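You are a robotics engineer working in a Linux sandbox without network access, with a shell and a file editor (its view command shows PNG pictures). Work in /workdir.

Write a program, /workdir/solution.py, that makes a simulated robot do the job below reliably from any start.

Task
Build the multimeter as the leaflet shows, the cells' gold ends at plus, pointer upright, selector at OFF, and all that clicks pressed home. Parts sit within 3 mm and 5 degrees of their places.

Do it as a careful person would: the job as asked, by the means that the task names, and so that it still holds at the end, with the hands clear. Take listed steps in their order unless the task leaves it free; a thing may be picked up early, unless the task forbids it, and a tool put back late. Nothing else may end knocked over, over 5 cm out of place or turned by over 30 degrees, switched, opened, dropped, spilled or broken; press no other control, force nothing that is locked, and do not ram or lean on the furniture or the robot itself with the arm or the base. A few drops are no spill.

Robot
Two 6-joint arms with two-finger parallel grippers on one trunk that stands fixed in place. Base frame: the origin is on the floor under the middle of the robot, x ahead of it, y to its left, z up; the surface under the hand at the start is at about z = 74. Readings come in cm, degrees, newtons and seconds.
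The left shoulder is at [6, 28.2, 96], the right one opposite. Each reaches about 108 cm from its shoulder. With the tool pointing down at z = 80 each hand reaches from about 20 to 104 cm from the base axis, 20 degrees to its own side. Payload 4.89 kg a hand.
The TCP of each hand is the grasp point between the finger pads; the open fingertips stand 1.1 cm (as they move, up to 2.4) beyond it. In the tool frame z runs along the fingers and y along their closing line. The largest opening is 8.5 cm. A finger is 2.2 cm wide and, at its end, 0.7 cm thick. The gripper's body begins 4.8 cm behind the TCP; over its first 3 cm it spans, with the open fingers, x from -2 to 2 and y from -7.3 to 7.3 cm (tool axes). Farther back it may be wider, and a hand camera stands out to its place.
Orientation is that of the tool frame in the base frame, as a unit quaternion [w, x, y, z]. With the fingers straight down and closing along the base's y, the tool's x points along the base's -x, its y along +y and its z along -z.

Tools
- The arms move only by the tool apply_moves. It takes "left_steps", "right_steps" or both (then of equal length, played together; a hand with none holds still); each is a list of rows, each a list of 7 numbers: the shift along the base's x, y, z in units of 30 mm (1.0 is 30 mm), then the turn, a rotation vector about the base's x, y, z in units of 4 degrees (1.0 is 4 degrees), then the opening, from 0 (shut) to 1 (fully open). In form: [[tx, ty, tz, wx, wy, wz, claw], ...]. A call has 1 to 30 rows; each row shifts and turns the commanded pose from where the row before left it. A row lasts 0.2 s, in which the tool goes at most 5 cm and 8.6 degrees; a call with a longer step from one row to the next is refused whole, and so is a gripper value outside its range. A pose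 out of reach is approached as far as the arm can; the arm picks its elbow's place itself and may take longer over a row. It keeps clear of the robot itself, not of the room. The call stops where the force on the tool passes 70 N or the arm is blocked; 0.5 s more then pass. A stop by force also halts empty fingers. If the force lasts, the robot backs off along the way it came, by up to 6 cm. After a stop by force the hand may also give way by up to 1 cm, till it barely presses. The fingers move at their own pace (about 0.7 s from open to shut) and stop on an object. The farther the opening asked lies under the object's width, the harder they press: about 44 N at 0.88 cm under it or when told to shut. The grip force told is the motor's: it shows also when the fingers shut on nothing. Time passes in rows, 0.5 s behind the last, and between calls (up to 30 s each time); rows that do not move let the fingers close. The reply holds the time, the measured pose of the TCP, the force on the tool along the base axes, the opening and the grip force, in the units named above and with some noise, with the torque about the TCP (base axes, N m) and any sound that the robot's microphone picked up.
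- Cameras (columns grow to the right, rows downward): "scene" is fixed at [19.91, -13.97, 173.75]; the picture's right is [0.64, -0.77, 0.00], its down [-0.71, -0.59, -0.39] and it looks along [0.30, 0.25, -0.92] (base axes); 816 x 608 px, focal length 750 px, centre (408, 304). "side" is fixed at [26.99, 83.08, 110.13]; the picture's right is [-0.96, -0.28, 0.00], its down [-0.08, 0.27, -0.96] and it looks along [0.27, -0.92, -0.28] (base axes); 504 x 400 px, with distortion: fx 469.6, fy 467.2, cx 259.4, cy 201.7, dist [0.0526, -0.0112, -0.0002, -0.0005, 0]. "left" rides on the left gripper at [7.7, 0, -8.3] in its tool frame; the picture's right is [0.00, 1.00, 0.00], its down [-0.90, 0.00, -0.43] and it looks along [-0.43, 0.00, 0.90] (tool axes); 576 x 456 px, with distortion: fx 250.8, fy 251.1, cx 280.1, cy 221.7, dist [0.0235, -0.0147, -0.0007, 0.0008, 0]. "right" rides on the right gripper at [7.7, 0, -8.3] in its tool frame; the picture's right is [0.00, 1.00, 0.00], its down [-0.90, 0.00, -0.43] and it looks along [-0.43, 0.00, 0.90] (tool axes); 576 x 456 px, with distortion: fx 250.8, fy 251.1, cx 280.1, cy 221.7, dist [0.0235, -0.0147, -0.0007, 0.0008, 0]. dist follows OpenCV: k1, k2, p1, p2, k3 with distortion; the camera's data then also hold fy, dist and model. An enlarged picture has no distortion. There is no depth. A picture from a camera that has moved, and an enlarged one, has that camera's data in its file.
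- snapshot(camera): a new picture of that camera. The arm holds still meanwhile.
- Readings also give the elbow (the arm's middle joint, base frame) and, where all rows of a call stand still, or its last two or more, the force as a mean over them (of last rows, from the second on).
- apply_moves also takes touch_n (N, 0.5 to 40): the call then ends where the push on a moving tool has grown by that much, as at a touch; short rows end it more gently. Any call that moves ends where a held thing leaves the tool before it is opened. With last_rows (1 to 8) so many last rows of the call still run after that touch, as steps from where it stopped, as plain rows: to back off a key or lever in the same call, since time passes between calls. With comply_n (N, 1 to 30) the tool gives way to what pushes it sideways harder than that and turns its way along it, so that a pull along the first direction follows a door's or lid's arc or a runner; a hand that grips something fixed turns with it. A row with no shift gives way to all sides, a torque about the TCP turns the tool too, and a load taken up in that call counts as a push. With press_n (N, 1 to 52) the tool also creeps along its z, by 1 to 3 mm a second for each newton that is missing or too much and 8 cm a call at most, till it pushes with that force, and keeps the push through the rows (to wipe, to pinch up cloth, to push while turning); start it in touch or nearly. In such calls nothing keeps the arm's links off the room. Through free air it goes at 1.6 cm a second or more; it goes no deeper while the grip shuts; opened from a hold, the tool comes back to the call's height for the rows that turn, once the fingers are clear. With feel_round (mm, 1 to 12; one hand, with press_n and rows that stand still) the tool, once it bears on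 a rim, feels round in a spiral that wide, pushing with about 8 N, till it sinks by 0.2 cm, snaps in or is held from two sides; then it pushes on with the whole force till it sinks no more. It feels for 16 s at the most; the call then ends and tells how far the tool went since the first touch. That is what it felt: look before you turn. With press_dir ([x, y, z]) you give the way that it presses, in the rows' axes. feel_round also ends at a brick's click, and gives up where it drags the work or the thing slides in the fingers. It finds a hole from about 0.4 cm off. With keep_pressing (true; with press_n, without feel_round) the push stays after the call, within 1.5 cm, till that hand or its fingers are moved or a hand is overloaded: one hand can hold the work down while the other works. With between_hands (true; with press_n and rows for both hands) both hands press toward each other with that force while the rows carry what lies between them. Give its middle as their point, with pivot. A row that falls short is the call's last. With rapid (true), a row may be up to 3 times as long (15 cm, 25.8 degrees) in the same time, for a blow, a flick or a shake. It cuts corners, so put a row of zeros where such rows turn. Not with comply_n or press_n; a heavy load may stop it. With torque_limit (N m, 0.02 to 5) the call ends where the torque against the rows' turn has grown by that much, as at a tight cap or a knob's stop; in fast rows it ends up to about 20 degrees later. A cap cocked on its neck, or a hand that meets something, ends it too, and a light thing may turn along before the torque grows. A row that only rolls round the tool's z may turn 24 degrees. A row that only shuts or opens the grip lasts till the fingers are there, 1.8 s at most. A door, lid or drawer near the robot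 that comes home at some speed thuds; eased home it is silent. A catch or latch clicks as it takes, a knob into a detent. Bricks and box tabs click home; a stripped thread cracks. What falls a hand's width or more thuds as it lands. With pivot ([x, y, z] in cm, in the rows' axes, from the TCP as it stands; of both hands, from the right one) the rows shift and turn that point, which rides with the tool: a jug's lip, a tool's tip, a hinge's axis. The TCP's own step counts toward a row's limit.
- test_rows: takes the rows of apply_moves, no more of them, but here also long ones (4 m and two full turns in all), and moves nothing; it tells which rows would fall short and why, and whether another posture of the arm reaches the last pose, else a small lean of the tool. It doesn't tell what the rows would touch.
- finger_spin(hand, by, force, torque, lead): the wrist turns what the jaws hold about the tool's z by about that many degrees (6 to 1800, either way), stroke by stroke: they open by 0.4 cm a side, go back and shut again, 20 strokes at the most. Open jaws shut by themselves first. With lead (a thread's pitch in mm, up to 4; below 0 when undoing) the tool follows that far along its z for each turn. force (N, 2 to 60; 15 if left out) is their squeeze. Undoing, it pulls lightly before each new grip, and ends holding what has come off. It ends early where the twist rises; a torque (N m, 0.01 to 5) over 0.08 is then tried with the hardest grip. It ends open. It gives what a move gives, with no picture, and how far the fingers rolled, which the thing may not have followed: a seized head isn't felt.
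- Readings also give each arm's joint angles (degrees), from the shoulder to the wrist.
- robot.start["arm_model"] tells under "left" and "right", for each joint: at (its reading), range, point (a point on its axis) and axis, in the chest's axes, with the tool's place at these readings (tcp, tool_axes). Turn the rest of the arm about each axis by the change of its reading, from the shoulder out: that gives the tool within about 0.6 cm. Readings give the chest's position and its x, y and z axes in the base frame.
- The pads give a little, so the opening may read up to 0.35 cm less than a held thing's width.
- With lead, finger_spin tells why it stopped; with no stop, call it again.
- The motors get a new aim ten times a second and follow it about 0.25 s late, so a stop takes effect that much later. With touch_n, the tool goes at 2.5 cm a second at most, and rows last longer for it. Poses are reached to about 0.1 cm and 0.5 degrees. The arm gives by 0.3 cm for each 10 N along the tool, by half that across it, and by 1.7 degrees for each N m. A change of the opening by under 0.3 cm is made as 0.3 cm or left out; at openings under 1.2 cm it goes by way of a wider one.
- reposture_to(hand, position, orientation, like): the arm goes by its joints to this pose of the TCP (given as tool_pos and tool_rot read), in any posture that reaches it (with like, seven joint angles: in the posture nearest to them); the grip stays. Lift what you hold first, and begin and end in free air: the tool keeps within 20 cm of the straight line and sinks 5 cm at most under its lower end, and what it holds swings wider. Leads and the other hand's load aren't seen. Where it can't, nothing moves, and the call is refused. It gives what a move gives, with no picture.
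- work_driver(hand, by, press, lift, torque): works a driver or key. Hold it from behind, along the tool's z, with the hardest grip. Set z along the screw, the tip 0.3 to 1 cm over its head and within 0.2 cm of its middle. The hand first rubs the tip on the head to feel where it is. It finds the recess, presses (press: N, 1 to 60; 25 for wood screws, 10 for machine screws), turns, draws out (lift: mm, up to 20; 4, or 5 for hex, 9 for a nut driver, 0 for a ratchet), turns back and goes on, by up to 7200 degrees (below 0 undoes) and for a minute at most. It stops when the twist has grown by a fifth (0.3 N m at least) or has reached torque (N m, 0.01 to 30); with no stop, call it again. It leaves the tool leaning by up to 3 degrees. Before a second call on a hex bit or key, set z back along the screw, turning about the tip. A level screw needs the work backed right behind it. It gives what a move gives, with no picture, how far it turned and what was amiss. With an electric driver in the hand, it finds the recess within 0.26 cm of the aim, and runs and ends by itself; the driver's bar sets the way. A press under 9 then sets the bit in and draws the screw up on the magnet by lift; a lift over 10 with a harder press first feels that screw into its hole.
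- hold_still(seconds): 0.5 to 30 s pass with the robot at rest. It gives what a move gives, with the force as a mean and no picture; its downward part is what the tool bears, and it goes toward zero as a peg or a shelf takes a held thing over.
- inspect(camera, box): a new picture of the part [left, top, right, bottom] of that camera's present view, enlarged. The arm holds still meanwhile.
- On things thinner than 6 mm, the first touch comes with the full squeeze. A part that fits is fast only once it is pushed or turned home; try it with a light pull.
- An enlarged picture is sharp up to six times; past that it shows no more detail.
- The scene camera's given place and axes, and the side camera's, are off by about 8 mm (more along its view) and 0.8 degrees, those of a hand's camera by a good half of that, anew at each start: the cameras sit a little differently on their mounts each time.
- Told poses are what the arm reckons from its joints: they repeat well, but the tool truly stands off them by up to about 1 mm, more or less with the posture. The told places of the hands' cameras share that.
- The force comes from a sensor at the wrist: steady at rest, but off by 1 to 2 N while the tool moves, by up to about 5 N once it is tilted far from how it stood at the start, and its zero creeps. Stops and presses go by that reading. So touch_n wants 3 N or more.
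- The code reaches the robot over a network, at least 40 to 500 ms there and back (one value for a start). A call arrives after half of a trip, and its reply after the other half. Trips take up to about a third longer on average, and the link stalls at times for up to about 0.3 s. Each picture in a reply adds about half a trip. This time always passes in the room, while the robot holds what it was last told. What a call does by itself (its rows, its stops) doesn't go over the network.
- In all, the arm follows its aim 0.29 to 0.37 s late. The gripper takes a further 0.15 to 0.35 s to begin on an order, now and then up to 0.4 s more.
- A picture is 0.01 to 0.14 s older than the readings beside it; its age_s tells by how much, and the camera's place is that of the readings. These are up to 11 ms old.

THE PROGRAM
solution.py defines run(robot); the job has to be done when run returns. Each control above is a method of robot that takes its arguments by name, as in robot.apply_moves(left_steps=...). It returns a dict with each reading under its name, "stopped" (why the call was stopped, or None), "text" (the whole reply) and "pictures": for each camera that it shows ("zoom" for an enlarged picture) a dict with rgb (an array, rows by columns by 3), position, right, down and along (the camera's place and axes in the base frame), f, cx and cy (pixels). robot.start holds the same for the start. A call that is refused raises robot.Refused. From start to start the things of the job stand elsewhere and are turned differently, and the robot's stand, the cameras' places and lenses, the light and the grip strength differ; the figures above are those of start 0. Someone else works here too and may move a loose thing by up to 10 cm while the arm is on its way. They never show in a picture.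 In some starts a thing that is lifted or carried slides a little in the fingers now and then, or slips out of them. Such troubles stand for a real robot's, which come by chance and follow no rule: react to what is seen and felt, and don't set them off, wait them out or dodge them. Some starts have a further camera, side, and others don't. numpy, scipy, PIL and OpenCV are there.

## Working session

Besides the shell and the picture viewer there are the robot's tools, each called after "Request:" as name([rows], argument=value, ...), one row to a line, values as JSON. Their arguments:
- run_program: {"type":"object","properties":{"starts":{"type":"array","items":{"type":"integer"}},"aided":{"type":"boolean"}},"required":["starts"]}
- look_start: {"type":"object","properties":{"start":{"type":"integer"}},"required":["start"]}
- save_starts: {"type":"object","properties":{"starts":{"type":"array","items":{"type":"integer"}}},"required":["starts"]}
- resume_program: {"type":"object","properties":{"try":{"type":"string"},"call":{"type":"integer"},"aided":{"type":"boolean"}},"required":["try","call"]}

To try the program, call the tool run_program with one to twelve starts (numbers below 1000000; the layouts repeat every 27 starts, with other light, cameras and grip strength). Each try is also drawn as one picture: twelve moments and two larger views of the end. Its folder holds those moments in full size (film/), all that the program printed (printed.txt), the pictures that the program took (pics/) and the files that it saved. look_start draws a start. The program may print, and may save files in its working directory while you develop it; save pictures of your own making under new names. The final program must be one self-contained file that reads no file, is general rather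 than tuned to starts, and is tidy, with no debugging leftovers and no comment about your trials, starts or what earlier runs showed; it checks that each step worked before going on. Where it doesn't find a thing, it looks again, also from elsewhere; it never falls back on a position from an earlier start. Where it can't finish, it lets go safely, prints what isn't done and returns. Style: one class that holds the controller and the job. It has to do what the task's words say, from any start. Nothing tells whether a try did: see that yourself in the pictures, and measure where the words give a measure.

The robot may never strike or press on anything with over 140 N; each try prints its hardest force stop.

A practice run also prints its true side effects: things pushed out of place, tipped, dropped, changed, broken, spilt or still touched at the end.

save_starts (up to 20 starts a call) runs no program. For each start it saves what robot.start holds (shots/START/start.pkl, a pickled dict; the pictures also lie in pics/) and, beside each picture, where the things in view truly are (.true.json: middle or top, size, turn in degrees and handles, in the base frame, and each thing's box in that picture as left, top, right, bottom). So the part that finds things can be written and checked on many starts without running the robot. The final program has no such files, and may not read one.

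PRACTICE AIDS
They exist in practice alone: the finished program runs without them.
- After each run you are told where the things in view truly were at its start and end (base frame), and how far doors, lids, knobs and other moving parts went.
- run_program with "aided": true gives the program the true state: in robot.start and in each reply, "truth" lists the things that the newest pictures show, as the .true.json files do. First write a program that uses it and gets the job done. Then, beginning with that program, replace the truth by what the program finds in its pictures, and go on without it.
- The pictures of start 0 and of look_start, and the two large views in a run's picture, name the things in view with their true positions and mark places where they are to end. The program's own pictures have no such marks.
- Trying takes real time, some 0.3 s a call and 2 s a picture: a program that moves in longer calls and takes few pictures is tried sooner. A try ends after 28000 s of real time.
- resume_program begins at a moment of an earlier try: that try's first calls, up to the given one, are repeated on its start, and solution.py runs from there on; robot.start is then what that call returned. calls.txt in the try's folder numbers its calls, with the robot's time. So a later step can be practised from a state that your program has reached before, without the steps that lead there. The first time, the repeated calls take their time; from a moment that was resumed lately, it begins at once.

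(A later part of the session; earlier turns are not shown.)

Request:
run_program(starts=[3,4,5,6,7,8,9,10,11,12,13,14], aided=true)

```text
start 3: the program ran to its end; ended at 22 s after 22 calls; force stops 0; side effects: none; picture: runs/010_start3/film.png
truly, at the start (base frame, cm): meter case middle [44.1, 4.0, 76.3], turned -90.0 degrees; block battery middle [38.5, 18.2, 76.2], turned -57.0 degrees; switch rotor middle [23.1, -28.2, 74.6], turned 95.0 degrees; scale plate middle [46.8, 29.5, 76.3], turned -90.0 degrees; round cell middle [20.2, 20.2, 74.7], turned 152.0 degrees; round cell middle [27.9, 13.2, 75.6], turned -51.0 degrees; battery cover middle [53.6, 20.0, 77.0], turned -95.0 degrees; range board middle [39.4, 29.5, 77.8], turned -90.0 degrees; meter fuse middle [25.8, 0.1, 75.2], turned -12.0 degrees; buzzer middle [32.0, -4.7, 75.6], turned -31.0 degrees; zero trimmer middle [53.6, -26.4, 75.6], turned -40.0 degrees; range panel middle [43.1, -11.0, 76.5], turned -93.0 degrees; range selector middle [41.1, -23.0, 75.9], turned -93.0 degrees; zero wheel middle [49.7, -25.6, 75.6], turned -71.0 degrees; red jack middle [36.3, -17.6, 75.6], turned 136.0 degrees; black jack middle [35.4, -23.9, 75.6], turned 68.0 degrees
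truly, at the end (base frame, cm): meter case middle [44.1, 4.0, 76.3], turned -90.0 degrees; block battery middle [38.5, 18.2, 76.2], turned -57.0 degrees; switch rotor middle [23.1, -28.2, 74.6], turned 95.0 degrees; scale plate middle [46.8, 29.5, 76.3], turned -90.0 degrees; round cell middle [20.2, 20.2, 74.7], turned 152.0 degrees; round cell middle [27.9, 13.2, 75.6], turned -51.0 degrees; battery cover middle [53.6, 20.0, 77.0], turned -95.0 degrees; range board middle [39.4, 29.5, 77.8], turned -90.0 degrees; meter fuse middle [25.8, 0.1, 75.2], turned -12.0 degrees; buzzer middle [32.0, -4.7, 75.6], turned -31.0 degrees; zero trimmer middle [53.6, -26.4, 75.6], turned -40.0 degrees; range panel middle [43.1, -11.0, 76.5], turned -93.0 degrees; range selector middle [41.1, -23.0, 75.9], turned -93.0 degrees; zero wheel middle [49.7, -25.6, 75.6], turned -71.0 degrees; red jack middle [36.3, -17.6, 75.6], turned 136.0 degrees; black jack middle [35.4, -23.9, 75.6], turned 68.0 degrees

start 4: the program ran to its end; ended at 28 s after 22 calls; force stops 0; side effects: none; picture: runs/010_start4/film.png
truly, at the start (base frame, cm): meter case middle [49.1, -1.0, 76.3], turned -90.0 degrees; block battery middle [45.1, 12.1, 76.2], turned 87.0 degrees; switch rotor middle [56.8, -26.9, 75.5], turned -10.0 degrees; scale plate middle [51.8, 24.5, 76.3], turned -90.0 degrees; round cell middle [30.3, 17.7, 75.6], turned 157.0 degrees; round cell middle [31.4, 15.4, 75.8], turned -2.0 degrees; battery cover middle [58.6, 15.0, 77.0], turned -95.0 degrees; range board middle [44.4, 24.5, 77.8], turned -90.0 degrees; meter fuse middle [31.0, 2.6, 75.2], turned 96.0 degrees; buzzer middle [45.2, -25.4, 75.6], turned 69.0 degrees; zero trimmer middle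 [27.9, -29.4, 74.7], turned 136.0 degrees; range panel middle [48.1, -16.0, 76.5], turned -93.0 degrees; range selector middle [51.8, -26.8, 75.9], turned -156.0 degrees; zero wheel middle [31.0, -5.3, 75.6], turned 129.0 degrees; red jack middle [34.6, -30.8, 75.6], turned -159.0 degrees; black jack middle [61.3, -31.3, 75.6], turned 179.0 degrees
truly, at the end (base frame, cm): meter case middle [49.1, -1.0, 76.3], turned -90.0 degrees; block battery middle [45.1, 12.1, 76.2], turned 87.0 degrees; switch rotor middle [56.8, -26.9, 75.5], turned -10.0 degrees; scale plate middle [51.8, 24.5, 76.3], turned -90.0 degrees; round cell middle [30.3, 17.7, 75.6], turned 157.0 degrees; round cell middle [31.4, 15.4, 75.8], turned -2.0 degrees; battery cover middle [58.6, 15.0, 77.0], turned -95.0 degrees; range board middle [44.4, 24.5, 77.8], turned -90.0 degrees; meter fuse middle [31.0, 2.6, 75.2], turned 96.0 degrees; buzzer middle [45.2, -25.4, 75.6], turned 69.0 degrees; zero trimmer middle [27.9, -29.4, 74.7], turned 136.0 degrees; range panel middle [48.1, -16.0, 76.5], turned -93.0 degrees; range selector middle [51.8, -26.8, 75.9], turned -156.0 degrees; zero wheel middle [31.0, -5.3, 75.6], turned 129.0 degrees; red jack middle [34.6, -30.8, 75.6], turned -159.0 degrees; black jack middle [61.3, -31.3, 75.6], turned 179.0 degrees

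start 5: the program ran to its end; ended at 20 s after 22 calls; force stops 0; side effects: none; picture: runs/010_start5/film.png
truly, at the start (base frame, cm): meter case middle [54.1, 0.6, 76.3], turned -89.0 degrees; block battery middle [46.3, 12.9, 76.2], turned -86.0 degrees; switch rotor middle [66.3, -29.1, 75.5], turned 48.0 degrees; scale plate middle [56.2, 26.1, 76.3], turned -89.0 degrees; round cell middle [38.6, 31.7, 75.6], turned 16.0 degrees; round cell middle [34.9, 15.3, 75.6], turned -94.0 degrees; battery cover middle [65.8, 18.4, 77.0], turned 95.0 degrees; range board middle [48.8, 26.0, 77.8], turned -89.0 degrees; meter fuse middle [33.9, -19.0, 74.3], turned -72.0 degrees; buzzer middle [34.1, -11.3, 74.7], turned 89.0 degrees; zero trimmer middle [52.2, -33.7, 74.7], turned -117.0 degrees; range panel middle [53.4, -14.4, 76.5], turned -92.0 degrees; range selector middle [53.6, -26.4, 75.9], turned 97.0 degrees; zero wheel middle [47.1, -18.8, 75.6], turned -132.0 degrees; red jack middle [37.3, 1.1, 75.6], turned 16.0 degrees; black jack middle [43.4, -6.7, 75.6], turned 24.0 degrees
truly, at the end (base frame, cm): meter case middle [54.1, 0.6, 76.3], turned -89.0 degrees; block battery middle [46.3, 12.9, 76.2], turned -86.0 degrees; switch rotor middle [66.3, -29.1, 75.5], turned 48.0 degrees; scale plate middle [56.2, 26.1, 76.3], turned -89.0 degrees; round cell middle [38.6, 31.7, 75.6], turned 16.0 degrees; round cell middle [34.9, 15.3, 75.6], turned -94.0 degrees; battery cover middle [65.8, 18.4, 77.0], turned 95.0 degrees; range board middle [48.8, 26.0, 77.8], turned -89.0 degrees; meter fuse middle [33.9, -19.0, 74.3], turned -72.0 degrees; buzzer middle [34.1, -11.3, 74.7], turned 89.0 degrees; zero trimmer middle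 [52.2, -33.7, 74.7], turned -117.0 degrees; range panel middle [53.4, -14.4, 76.5], turned -92.0 degrees; range selector middle [53.6, -26.4, 75.9], turned 97.0 degrees; zero wheel middle [47.1, -18.8, 75.6], turned -132.0 degrees; red jack middle [37.3, 1.1, 75.6], turned 16.0 degrees; black jack middle [43.4, -6.7, 75.6], turned 24.0 degrees

start 6: the program ran to its end; ended at 29 s after 22 calls; force stops 0; side effects: none; picture: runs/010_start6/film.png
truly, at the start (base frame, cm): meter case middle [49.1, -1.0, 76.3], turned -90.0 degrees; block battery middle [43.1, 9.8, 76.2], turned -84.0 degrees; switch rotor middle [28.9, -17.3, 75.1], turned 18.0 degrees; scale plate middle [51.8, 24.5, 76.3], turned -90.0 degrees; round cell middle [34.0, 28.1, 75.6], turned -156.0 degrees; round cell middle [28.2, 14.0, 75.3], turned 3.0 degrees; battery cover middle [58.6, 15.0, 77.0], turned -95.0 degrees; range board middle [44.4, 24.5, 77.8], turned -90.0 degrees; meter fuse middle [29.9, -24.5, 75.2], turned 10.0 degrees; buzzer middle [61.4, 0.6, 75.6], turned 32.0 degrees; zero trimmer middle [42.7, -13.5, 75.6], turned -134.0 degrees; range panel middle [48.1, -16.0, 76.5], turned -93.0 degrees; range selector middle [43.8, -29.9, 75.9], turned -57.0 degrees; zero wheel middle [54.7, -25.1, 75.6], turned -86.0 degrees; red jack middle [33.9, 1.5, 75.6], turned -110.0 degrees; black jack middle [30.3, -30.2, 75.6], turned 3.0 degrees
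truly, at the end (base frame, cm): meter case middle [49.1, -1.0, 76.3], turned -90.0 degrees; block battery middle [43.1, 9.8, 76.2], turned -84.0 degrees; switch rotor middle [28.9, -17.3, 75.1], turned 18.0 degrees; scale plate middle [51.8, 24.5, 76.3], turned -90.0 degrees; round cell middle [34.0, 28.1, 75.6], turned -156.0 degrees; round cell middle [28.2, 14.0, 75.3], turned 3.0 degrees; battery cover middle [58.6, 15.0, 77.0], turned -95.0 degrees; range board middle [44.4, 24.5, 77.8], turned -90.0 degrees; meter fuse middle [29.9, -24.5, 75.2], turned 10.0 degrees; buzzer middle [61.4, 0.6, 75.6], turned 32.0 degrees; zero trimmer middle [42.7, -13.5, 75.6], turned -134.0 degrees; range panel middle [48.1, -16.0, 76.5], turned -93.0 degrees; range selector middle [43.8, -29.9, 75.9], turned -57.0 degrees; zero wheel middle [54.7, -25.1, 75.6], turned -86.0 degrees; red jack middle [33.9, 1.5, 75.6], turned -110.0 degrees; black jack middle [30.3, -30.2, 75.6], turned 3.0 degrees

start 7: the program ran to its end; ended at 23 s after 22 calls; force stops 0; side effects: none; picture: runs/010_start7/film.png
truly, at the start (base frame, cm): meter case middle [53.0, 5.3, 76.3], turned -91.0 degrees; block battery middle [45.9, 15.4, 76.2], turned 25.0 degrees; switch rotor middle [33.9, -1.0, 75.5], turned -130.0 degrees; scale plate middle [56.1, 30.8, 76.3], turned -91.0 degrees; round cell middle [35.2, 39.3, 75.4], turned 101.0 degrees; round cell middle [39.1, 19.5, 76.5], turned 82.0 degrees; battery cover middle [63.9, 19.9, 77.0], turned -80.0 degrees; range board middle [48.7, 30.9, 77.8], turned -91.0 degrees; meter fuse middle [42.1, -22.3, 75.2], turned 83.0 degrees; buzzer middle [32.8, 24.9, 74.7], turned -90.0 degrees; zero trimmer middle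 [34.2, 4.2, 75.6], turned -110.0 degrees; range panel middle [51.7, -9.6, 76.5], turned -95.0 degrees; range selector middle [46.3, -19.6, 75.9], turned -37.0 degrees; zero wheel middle [64.7, 1.1, 75.6], turned -107.0 degrees; red jack middle [51.0, -26.5, 75.6], turned 134.0 degrees; black jack middle [61.5, -20.5, 75.6], turned 138.0 degrees
truly, at the end (base frame, cm): meter case middle [53.0, 5.3, 76.3], turned -91.0 degrees; block battery middle [45.9, 15.4, 76.2], turned 25.0 degrees; switch rotor middle [33.9, -1.0, 75.5], turned -130.0 degrees; scale plate middle [56.1, 30.8, 76.3], turned -91.0 degrees; round cell middle [35.2, 39.3, 75.4], turned 101.0 degrees; round cell middle [39.1, 19.5, 76.5], turned 82.0 degrees; battery cover middle [63.9, 19.9, 77.0], turned -80.0 degrees; range board middle [48.7, 30.9, 77.8], turned -91.0 degrees; meter fuse middle [42.1, -22.3, 75.2], turned 83.0 degrees; buzzer middle [32.8, 24.9, 74.7], turned -90.0 degrees; zero trimmer middle [34.2, 4.2, 75.6], turned -110.0 degrees; range panel middle [51.7, -9.6, 76.5], turned -95.0 degrees; range selector middle [46.3, -19.6, 75.9], turned -37.0 degrees; zero wheel middle [64.7, 1.1, 75.6], turned -107.0 degrees; red jack middle [51.0, -26.5, 75.6], turned 134.0 degrees; black jack middle [61.5, -20.5, 75.6], turned 138.0 degrees

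start 8: the program ran to its end; ended at 28 s after 22 calls; force stops 0; side effects: none; picture: runs/010_start8/film.png
truly, at the start (base frame, cm): meter case middle [44.1, 4.0, 76.3], turned -90.0 degrees; block battery middle [56.2, 18.2, 76.2], turned -167.0 degrees; switch rotor middle [46.3, -29.3, 75.2], turned -69.0 degrees; scale plate middle [46.8, 29.5, 76.3], turned -90.0 degrees; round cell middle [25.2, 22.4, 75.6], turned -71.0 degrees; round cell middle [28.7, 14.2, 75.6], turned -36.0 degrees; battery cover middle [54.6, 29.6, 77.0], turned -101.0 degrees; range board middle [39.4, 29.5, 77.8], turned -90.0 degrees; meter fuse middle [48.8, -24.2, 75.2], turned -3.0 degrees; buzzer middle [40.8, -20.4, 75.6], turned 145.0 degrees; zero trimmer middle [30.0, -30.9, 75.6], turned -72.0 degrees; range panel middle [43.1, -11.0, 76.5], turned -93.0 degrees; range selector middle [34.6, -16.4, 75.9], turned -79.0 degrees; zero wheel middle [23.3, -6.4, 74.7], turned 154.0 degrees; red jack middle [34.4, -21.5, 75.6], turned 11.0 degrees; black jack middle [31.6, -21.1, 75.6], turned 30.0 degrees
truly, at the end (base frame, cm): meter case middle [44.1, 4.0, 76.3], turned -90.0 degrees; block battery middle [56.2, 18.2, 76.2], turned -167.0 degrees; switch rotor middle [46.3, -29.3, 75.2], turned -69.0 degrees; scale plate middle [46.8, 29.5, 76.3], turned -90.0 degrees; round cell middle [25.2, 22.4, 75.6], turned -71.0 degrees; round cell middle [28.7, 14.2, 75.6], turned -36.0 degrees; battery cover middle [54.6, 29.6, 77.0], turned -101.0 degrees; range board middle [39.4, 29.5, 77.8], turned -90.0 degrees; buzzer middle [40.8, -20.4, 75.6], turned 145.0 degrees; zero trimmer middle [30.0, -30.9, 75.6], turned -72.0 degrees; range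 panel middle [43.1, -11.0, 76.5], turned -93.0 degrees; range selector middle [34.6, -16.4, 75.9], turned -79.0 degrees; zero wheel middle [23.3, -6.4, 74.7], turned 154.0 degrees; red jack middle [34.4, -21.5, 75.6], turned 11.0 degrees; black jack middle [31.6, -21.1, 75.6], turned 30.0 degrees; meter movement middle [35.1, 18.2, 75.9], turned 91.0 degrees

start 9: the program ran to its end; ended at 21 s after 22 calls; force stops 0; side effects: none; picture: runs/010_start9/film.png
truly, at the start (base frame, cm): meter case middle [43.6, -0.8, 76.3], turned -89.0 degrees; block battery middle [37.6, 13.0, 76.2], turned 121.0 degrees; switch rotor middle [23.9, -26.1, 75.1], turned 78.0 degrees; scale plate middle [45.8, 24.8, 76.3], turned -89.0 degrees; round cell middle [22.4, 27.2, 75.3], turned -16.0 degrees; round cell middle [26.0, 10.5, 75.6], turned -41.0 degrees; battery cover middle [52.8, 15.4, 77.0], turned -94.0 degrees; range board middle [38.4, 24.6, 77.8], turned -89.0 degrees; meter fuse middle [23.1, -7.8, 74.8], turned -159.0 degrees; buzzer middle [28.4, -8.0, 75.6], turned -167.0 degrees; zero trimmer middle [21.5, -19.5, 74.7], turned 104.0 degrees; range panel middle [42.9, -15.8, 76.5], turned -92.0 degrees; range selector middle [36.2, -32.8, 75.9], turned -36.0 degrees; zero wheel middle [49.1, -34.4, 74.8], turned -5.0 degrees; red jack middle [26.1, -31.0, 75.6], turned 94.0 degrees; black jack middle [21.3, -10.7, 74.7], turned 125.0 degrees
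truly, at the end (base frame, cm): meter case middle [43.6, -0.8, 76.3], turned -89.0 degrees; block battery middle [37.6, 13.0, 76.2], turned 121.0 degrees; switch rotor middle [23.9, -26.1, 75.1], turned 78.0 degrees; scale plate middle [45.8, 24.8, 76.3], turned -89.0 degrees; round cell middle [22.4, 27.2, 75.3], turned -16.0 degrees; round cell middle [26.0, 10.5, 75.6], turned -41.0 degrees; battery cover middle [52.8, 15.4, 77.0], turned -94.0 degrees; range board middle [38.4, 24.6, 77.8], turned -89.0 degrees; meter fuse middle [23.1, -7.8, 74.8], turned -159.0 degrees; buzzer middle [28.4, -8.0, 75.6], turned -167.0 degrees; zero trimmer middle [21.5, -19.5, 74.7], turned 104.0 degrees; range panel middle [42.9, -15.8, 76.5], turned -92.0 degrees; range selector middle [36.2, -32.8, 75.9], turned -36.0 degrees; zero wheel middle [49.1, -34.4, 74.8], turned -5.0 degrees; red jack middle [26.1, -31.0, 75.6], turned 94.0 degrees; black jack middle [21.3, -10.7, 74.7], turned 125.0 degrees

start 10: the program ran to its end; ended at 28 s after 22 calls; force stops 0; side effects: none; picture: runs/010_start10/film.png
truly, at the start (base frame, cm): meter case middle [47.1, -0.1, 76.3], turned -89.0 degrees; block battery middle [46.4, 11.6, 76.2], turned 13.0 degrees; switch rotor middle [57.3, -24.8, 75.5], turned 48.0 degrees; scale plate middle [49.2, 25.4, 76.3], turned -89.0 degrees; round cell middle [28.5, 18.6, 75.6], turned -52.0 degrees; round cell middle [28.2, 12.6, 75.6], turned -42.0 degrees; battery cover middle [56.2, 16.1, 77.0], turned -94.0 degrees; range board middle [41.8, 25.3, 77.8], turned -89.0 degrees; meter fuse middle [39.4, -21.2, 75.2], turned 137.0 degrees; buzzer middle [47.9, -26.6, 75.6], turned 14.0 degrees; zero trimmer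 middle [34.5, 0.6, 75.6], turned -30.0 degrees; range panel middle [41.6, -11.6, 76.5], turned -11.0 degrees; range selector middle [46.6, -32.0, 75.9], turned 78.0 degrees; zero wheel middle [32.2, -5.9, 75.6], turned -59.0 degrees; red jack middle [53.5, -34.5, 74.7], turned -2.0 degrees; black jack middle [29.2, -2.2, 75.6], turned -177.0 degrees
truly, at the end (base frame, cm): meter case middle [47.1, -0.1, 76.3], turned -89.0 degrees; block battery middle [46.4, 11.6, 76.2], turned 13.0 degrees; switch rotor middle [57.3, -24.8, 75.5], turned 48.0 degrees; scale plate middle [49.2, 25.4, 76.3], turned -89.0 degrees; round cell middle [28.5, 18.6, 75.6], turned -52.0 degrees; round cell middle [28.2, 12.6, 75.6], turned -42.0 degrees; battery cover middle [56.2, 16.1, 77.0], turned -94.0 degrees; range board middle [41.8, 25.3, 77.8], turned -89.0 degrees; meter fuse middle [39.4, -21.2, 75.2], turned 137.0 degrees; buzzer middle [47.9, -26.6, 75.6], turned 14.0 degrees; zero trimmer middle [34.5, 0.6, 75.6], turned -30.0 degrees; range panel middle [41.6, -11.6, 76.5], turned -11.0 degrees; range selector middle [46.6, -32.0, 75.9], turned 78.0 degrees; zero wheel middle [32.2, -5.9, 75.6], turned -59.0 degrees; red jack middle [53.5, -34.5, 74.7], turned -2.0 degrees; black jack middle [29.2, -2.2, 75.6], turned -177.0 degrees

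start 11: the program ran to its end; ended at 25 s after 22 calls; force stops 0; side effects: none; picture: runs/010_start11/film.png
truly, at the start (base frame, cm): meter case middle [54.1, -1.0, 76.3], turned -89.0 degrees; block battery middle [44.6, 14.9, 76.2], turned 108.0 degrees; switch rotor middle [38.8, -5.7, 75.5], turned -31.0 degrees; scale plate middle [56.3, 24.5, 76.3], turned -89.0 degrees; round cell middle [35.2, 28.2, 75.6], turned -35.0 degrees; round cell middle [35.6, 10.9, 75.6], turned 120.0 degrees; battery cover middle [63.3, 15.2, 77.0], turned -94.0 degrees; range board middle [48.9, 24.4, 77.8], turned -89.0 degrees; meter fuse middle [39.4, 3.2, 75.2], turned 117.0 degrees; buzzer middle [45.6, -31.7, 75.6], turned 50.0 degrees; zero trimmer middle [61.4, -27.2, 75.6], turned -100.0 degrees; range panel middle [53.4, -16.0, 76.5], turned -92.0 degrees; range selector middle [53.6, -25.8, 75.9], turned 129.0 degrees; zero wheel middle [35.7, -10.8, 75.6], turned -76.0 degrees; red jack middle [42.9, -26.7, 75.6], turned 80.0 degrees; black jack middle [31.4, -14.6, 74.7], turned -125.0 degrees
truly, at the end (base frame, cm): meter case middle [54.1, -1.0, 76.3], turned -89.0 degrees; block battery middle [44.6, 14.9, 76.2], turned 108.0 degrees; switch rotor middle [38.8, -5.7, 75.5], turned -31.0 degrees; scale plate middle [56.3, 24.5, 76.3], turned -89.0 degrees; round cell middle [35.2, 28.2, 75.6], turned -35.0 degrees; round cell middle [35.6, 10.9, 75.6], turned 120.0 degrees; battery cover middle [63.3, 15.2, 77.0], turned -94.0 degrees; range board middle [48.9, 24.4, 77.8], turned -89.0 degrees; meter fuse middle [39.4, 3.2, 75.2], turned 117.0 degrees; buzzer middle [45.6, -31.7, 75.6], turned 50.0 degrees; zero trimmer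 middle [61.4, -27.2, 75.6], turned -100.0 degrees; range panel middle [53.4, -16.0, 76.5], turned -92.0 degrees; range selector middle [53.6, -25.8, 75.9], turned 129.0 degrees; zero wheel middle [35.7, -10.8, 75.6], turned -76.0 degrees; red jack middle [42.9, -26.7, 75.6], turned 80.0 degrees; black jack middle [31.4, -14.6, 74.7], turned -125.0 degrees

start 12: the program ran to its end; ended at 26 s after 22 calls; force stops 0; side effects: none; picture: runs/010_start12/film.png
truly, at the start (base frame, cm): meter case middle [49.1, -1.0, 76.3], turned -90.0 degrees; block battery middle [48.6, 10.3, 76.2], turned -176.0 degrees; switch rotor middle [29.1, -17.4, 75.2], turned 122.0 degrees; scale plate middle [51.8, 24.5, 76.3], turned -90.0 degrees; round cell middle [30.8, 18.7, 75.6], turned -47.0 degrees; round cell middle [35.1, 15.0, 76.5], turned -90.0 degrees; battery cover middle [58.6, 15.0, 77.0], turned -95.0 degrees; range board middle [44.4, 24.5, 77.8], turned -90.0 degrees; meter fuse middle [34.9, 2.4, 75.2], turned 135.0 degrees; buzzer middle [63.4, -8.7, 74.7], turned 98.0 degrees; zero trimmer middle [43.0, -29.6, 75.6], turned 102.0 degrees; range panel middle [48.1, -16.0, 76.5], turned -93.0 degrees; range selector middle [39.6, -22.8, 75.9], turned 9.0 degrees; zero wheel middle [57.9, -32.1, 75.6], turned 46.0 degrees; red jack middle [39.8, -35.0, 74.7], turned -60.0 degrees; black jack middle [37.1, -16.9, 75.6], turned 25.0 degrees
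truly, at the end (base frame, cm): meter case middle [49.1, -1.0, 76.3], turned -90.0 degrees; block battery middle [48.6, 10.3, 76.2], turned -176.0 degrees; switch rotor middle [29.1, -17.4, 75.2], turned 122.0 degrees; scale plate middle [51.8, 24.5, 76.3], turned -90.0 degrees; round cell middle [30.8, 18.7, 75.6], turned -47.0 degrees; round cell middle [35.1, 15.0, 76.5], turned -90.0 degrees; battery cover middle [58.6, 15.0, 77.0], turned -95.0 degrees; range board middle [44.4, 24.5, 77.8], turned -90.0 degrees; meter fuse middle [34.9, 2.4, 75.2], turned 135.0 degrees; buzzer middle [63.4, -8.7, 74.7], turned 98.0 degrees; zero trimmer middle [43.0, -29.6, 75.6], turned 102.0 degrees; range panel middle [48.1, -16.0, 76.5], turned -93.0 degrees; range selector middle [39.6, -22.8, 75.9], turned 9.0 degrees; zero wheel middle [57.9, -32.1, 75.6], turned 46.0 degrees; red jack middle [39.8, -35.0, 74.7], turned -60.0 degrees; black jack middle [37.1, -16.9, 75.6], turned 25.0 degrees

start 13: the program ran to its end; ended at 26 s after 22 calls; force stops 0; side effects: none; picture: runs/010_start13/film.png
truly, at the start (base frame, cm): meter case middle [59.1, -1.0, 76.3], turned -90.0 degrees; block battery middle [57.7, 8.3, 76.2], turned 10.0 degrees; switch rotor middle [67.2, -26.8, 75.5], turned 141.0 degrees; scale plate middle [61.8, 24.5, 76.3], turned -90.0 degrees; round cell middle [41.4, 23.9, 75.6], turned 54.0 degrees; round cell middle [40.9, 10.0, 75.6], turned -43.0 degrees; battery cover middle [69.4, 24.4, 77.0], turned -94.0 degrees; range board middle [54.4, 24.5, 77.8], turned -90.0 degrees; meter fuse middle [50.4, -9.7, 75.2], turned -38.0 degrees; buzzer middle [64.1, -35.3, 74.7], turned -1.0 degrees; zero trimmer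 middle [40.6, -30.8, 75.6], turned -162.0 degrees; range panel middle [58.1, -16.0, 76.5], turned -93.0 degrees; range selector middle [73.0, -30.0, 75.8], turned -81.0 degrees; zero wheel middle [46.8, -33.5, 75.6], turned -147.0 degrees; red jack middle [44.0, -10.9, 75.6], turned 33.0 degrees; black jack middle [36.2, -22.0, 74.7], turned -100.0 degrees
truly, at the end (base frame, cm): meter case middle [59.1, -1.0, 76.3], turned -90.0 degrees; block battery middle [57.7, 8.3, 76.2], turned 10.0 degrees; switch rotor middle [67.2, -26.8, 75.5], turned 141.0 degrees; scale plate middle [61.8, 24.5, 76.3], turned -90.0 degrees; round cell middle [41.4, 23.9, 75.6], turned 54.0 degrees; round cell middle [40.9, 10.0, 75.6], turned -43.0 degrees; battery cover middle [69.4, 24.4, 77.0], turned -94.0 degrees; range board middle [54.4, 24.5, 77.8], turned -90.0 degrees; meter fuse middle [50.4, -9.7, 75.2], turned -38.0 degrees; buzzer middle [64.1, -35.3, 74.7], turned -1.0 degrees; zero trimmer middle [40.6, -30.8, 75.6], turned -162.0 degrees; range panel middle [58.1, -16.0, 76.5], turned -93.0 degrees; range selector middle [73.0, -30.0, 75.8], turned -81.0 degrees; zero wheel middle [46.8, -33.5, 75.6], turned -147.0 degrees; red jack middle [44.0, -10.9, 75.6], turned 33.0 degrees; black jack middle [36.2, -22.0, 74.7], turned -100.0 degrees

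start 14: the program ran to its end; ended at 23 s after 22 calls; force stops 0; side effects: none; picture: runs/010_start14/film.png
truly, at the start (base frame, cm): meter case middle [44.1, -1.0, 76.3], turned -90.0 degrees; block battery middle [39.7, 9.1, 76.2], turned 76.0 degrees; switch rotor middle [34.9, -32.5, 75.5], turned 74.0 degrees; scale plate middle [46.8, 24.5, 76.3], turned -90.0 degrees; round cell middle [29.2, 18.6, 76.0], turned 155.0 degrees; round cell middle [27.8, 7.1, 75.6], turned 150.0 degrees; battery cover middle [53.6, 15.0, 77.0], turned -95.0 degrees; range board middle [39.4, 24.5, 77.8], turned -90.0 degrees; meter fuse middle [44.0, -33.5, 75.2], turned 173.0 degrees; buzzer middle [33.0, -1.1, 75.6], turned 148.0 degrees; zero trimmer middle [55.5, -24.2, 75.6], turned -4.0 degrees; range panel middle [40.4, -19.1, 76.5], turned 90.0 degrees; range selector middle [43.9, -28.4, 75.9], turned 0.0 degrees; zero wheel middle [23.3, -22.9, 74.7], turned 176.0 degrees; red jack middle [29.5, -11.3, 75.6], turned 13.0 degrees; black jack middle [26.3, -14.9, 75.6], turned 112.0 degrees
truly, at the end (base frame, cm): meter case middle [44.1, -1.0, 76.3], turned -90.0 degrees; block battery middle [39.7, 9.1, 76.2], turned 76.0 degrees; switch rotor middle [34.9, -32.5, 75.5], turned 74.0 degrees; scale plate middle [46.8, 24.5, 76.3], turned -90.0 degrees; round cell middle [29.2, 18.6, 76.0], turned 155.0 degrees; round cell middle [27.8, 7.1, 75.6], turned 150.0 degrees; battery cover middle [53.6, 15.0, 77.0], turned -95.0 degrees; range board middle [39.4, 24.5, 77.8], turned -90.0 degrees; meter fuse middle [44.0, -33.5, 75.2], turned 173.0 degrees; buzzer middle [33.0, -1.1, 75.6], turned 148.0 degrees; zero trimmer middle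 [55.5, -24.2, 75.6], turned -4.0 degrees; range panel middle [40.4, -19.1, 76.5], turned 90.0 degrees; range selector middle [43.9, -28.4, 75.9], turned 0.0 degrees; zero wheel middle [23.3, -22.9, 74.7], turned 176.0 degrees; red jack middle [29.5, -11.3, 75.6], turned 13.0 degrees; black jack middle [26.3, -14.9, 75.6], turned 112.0 degrees
```

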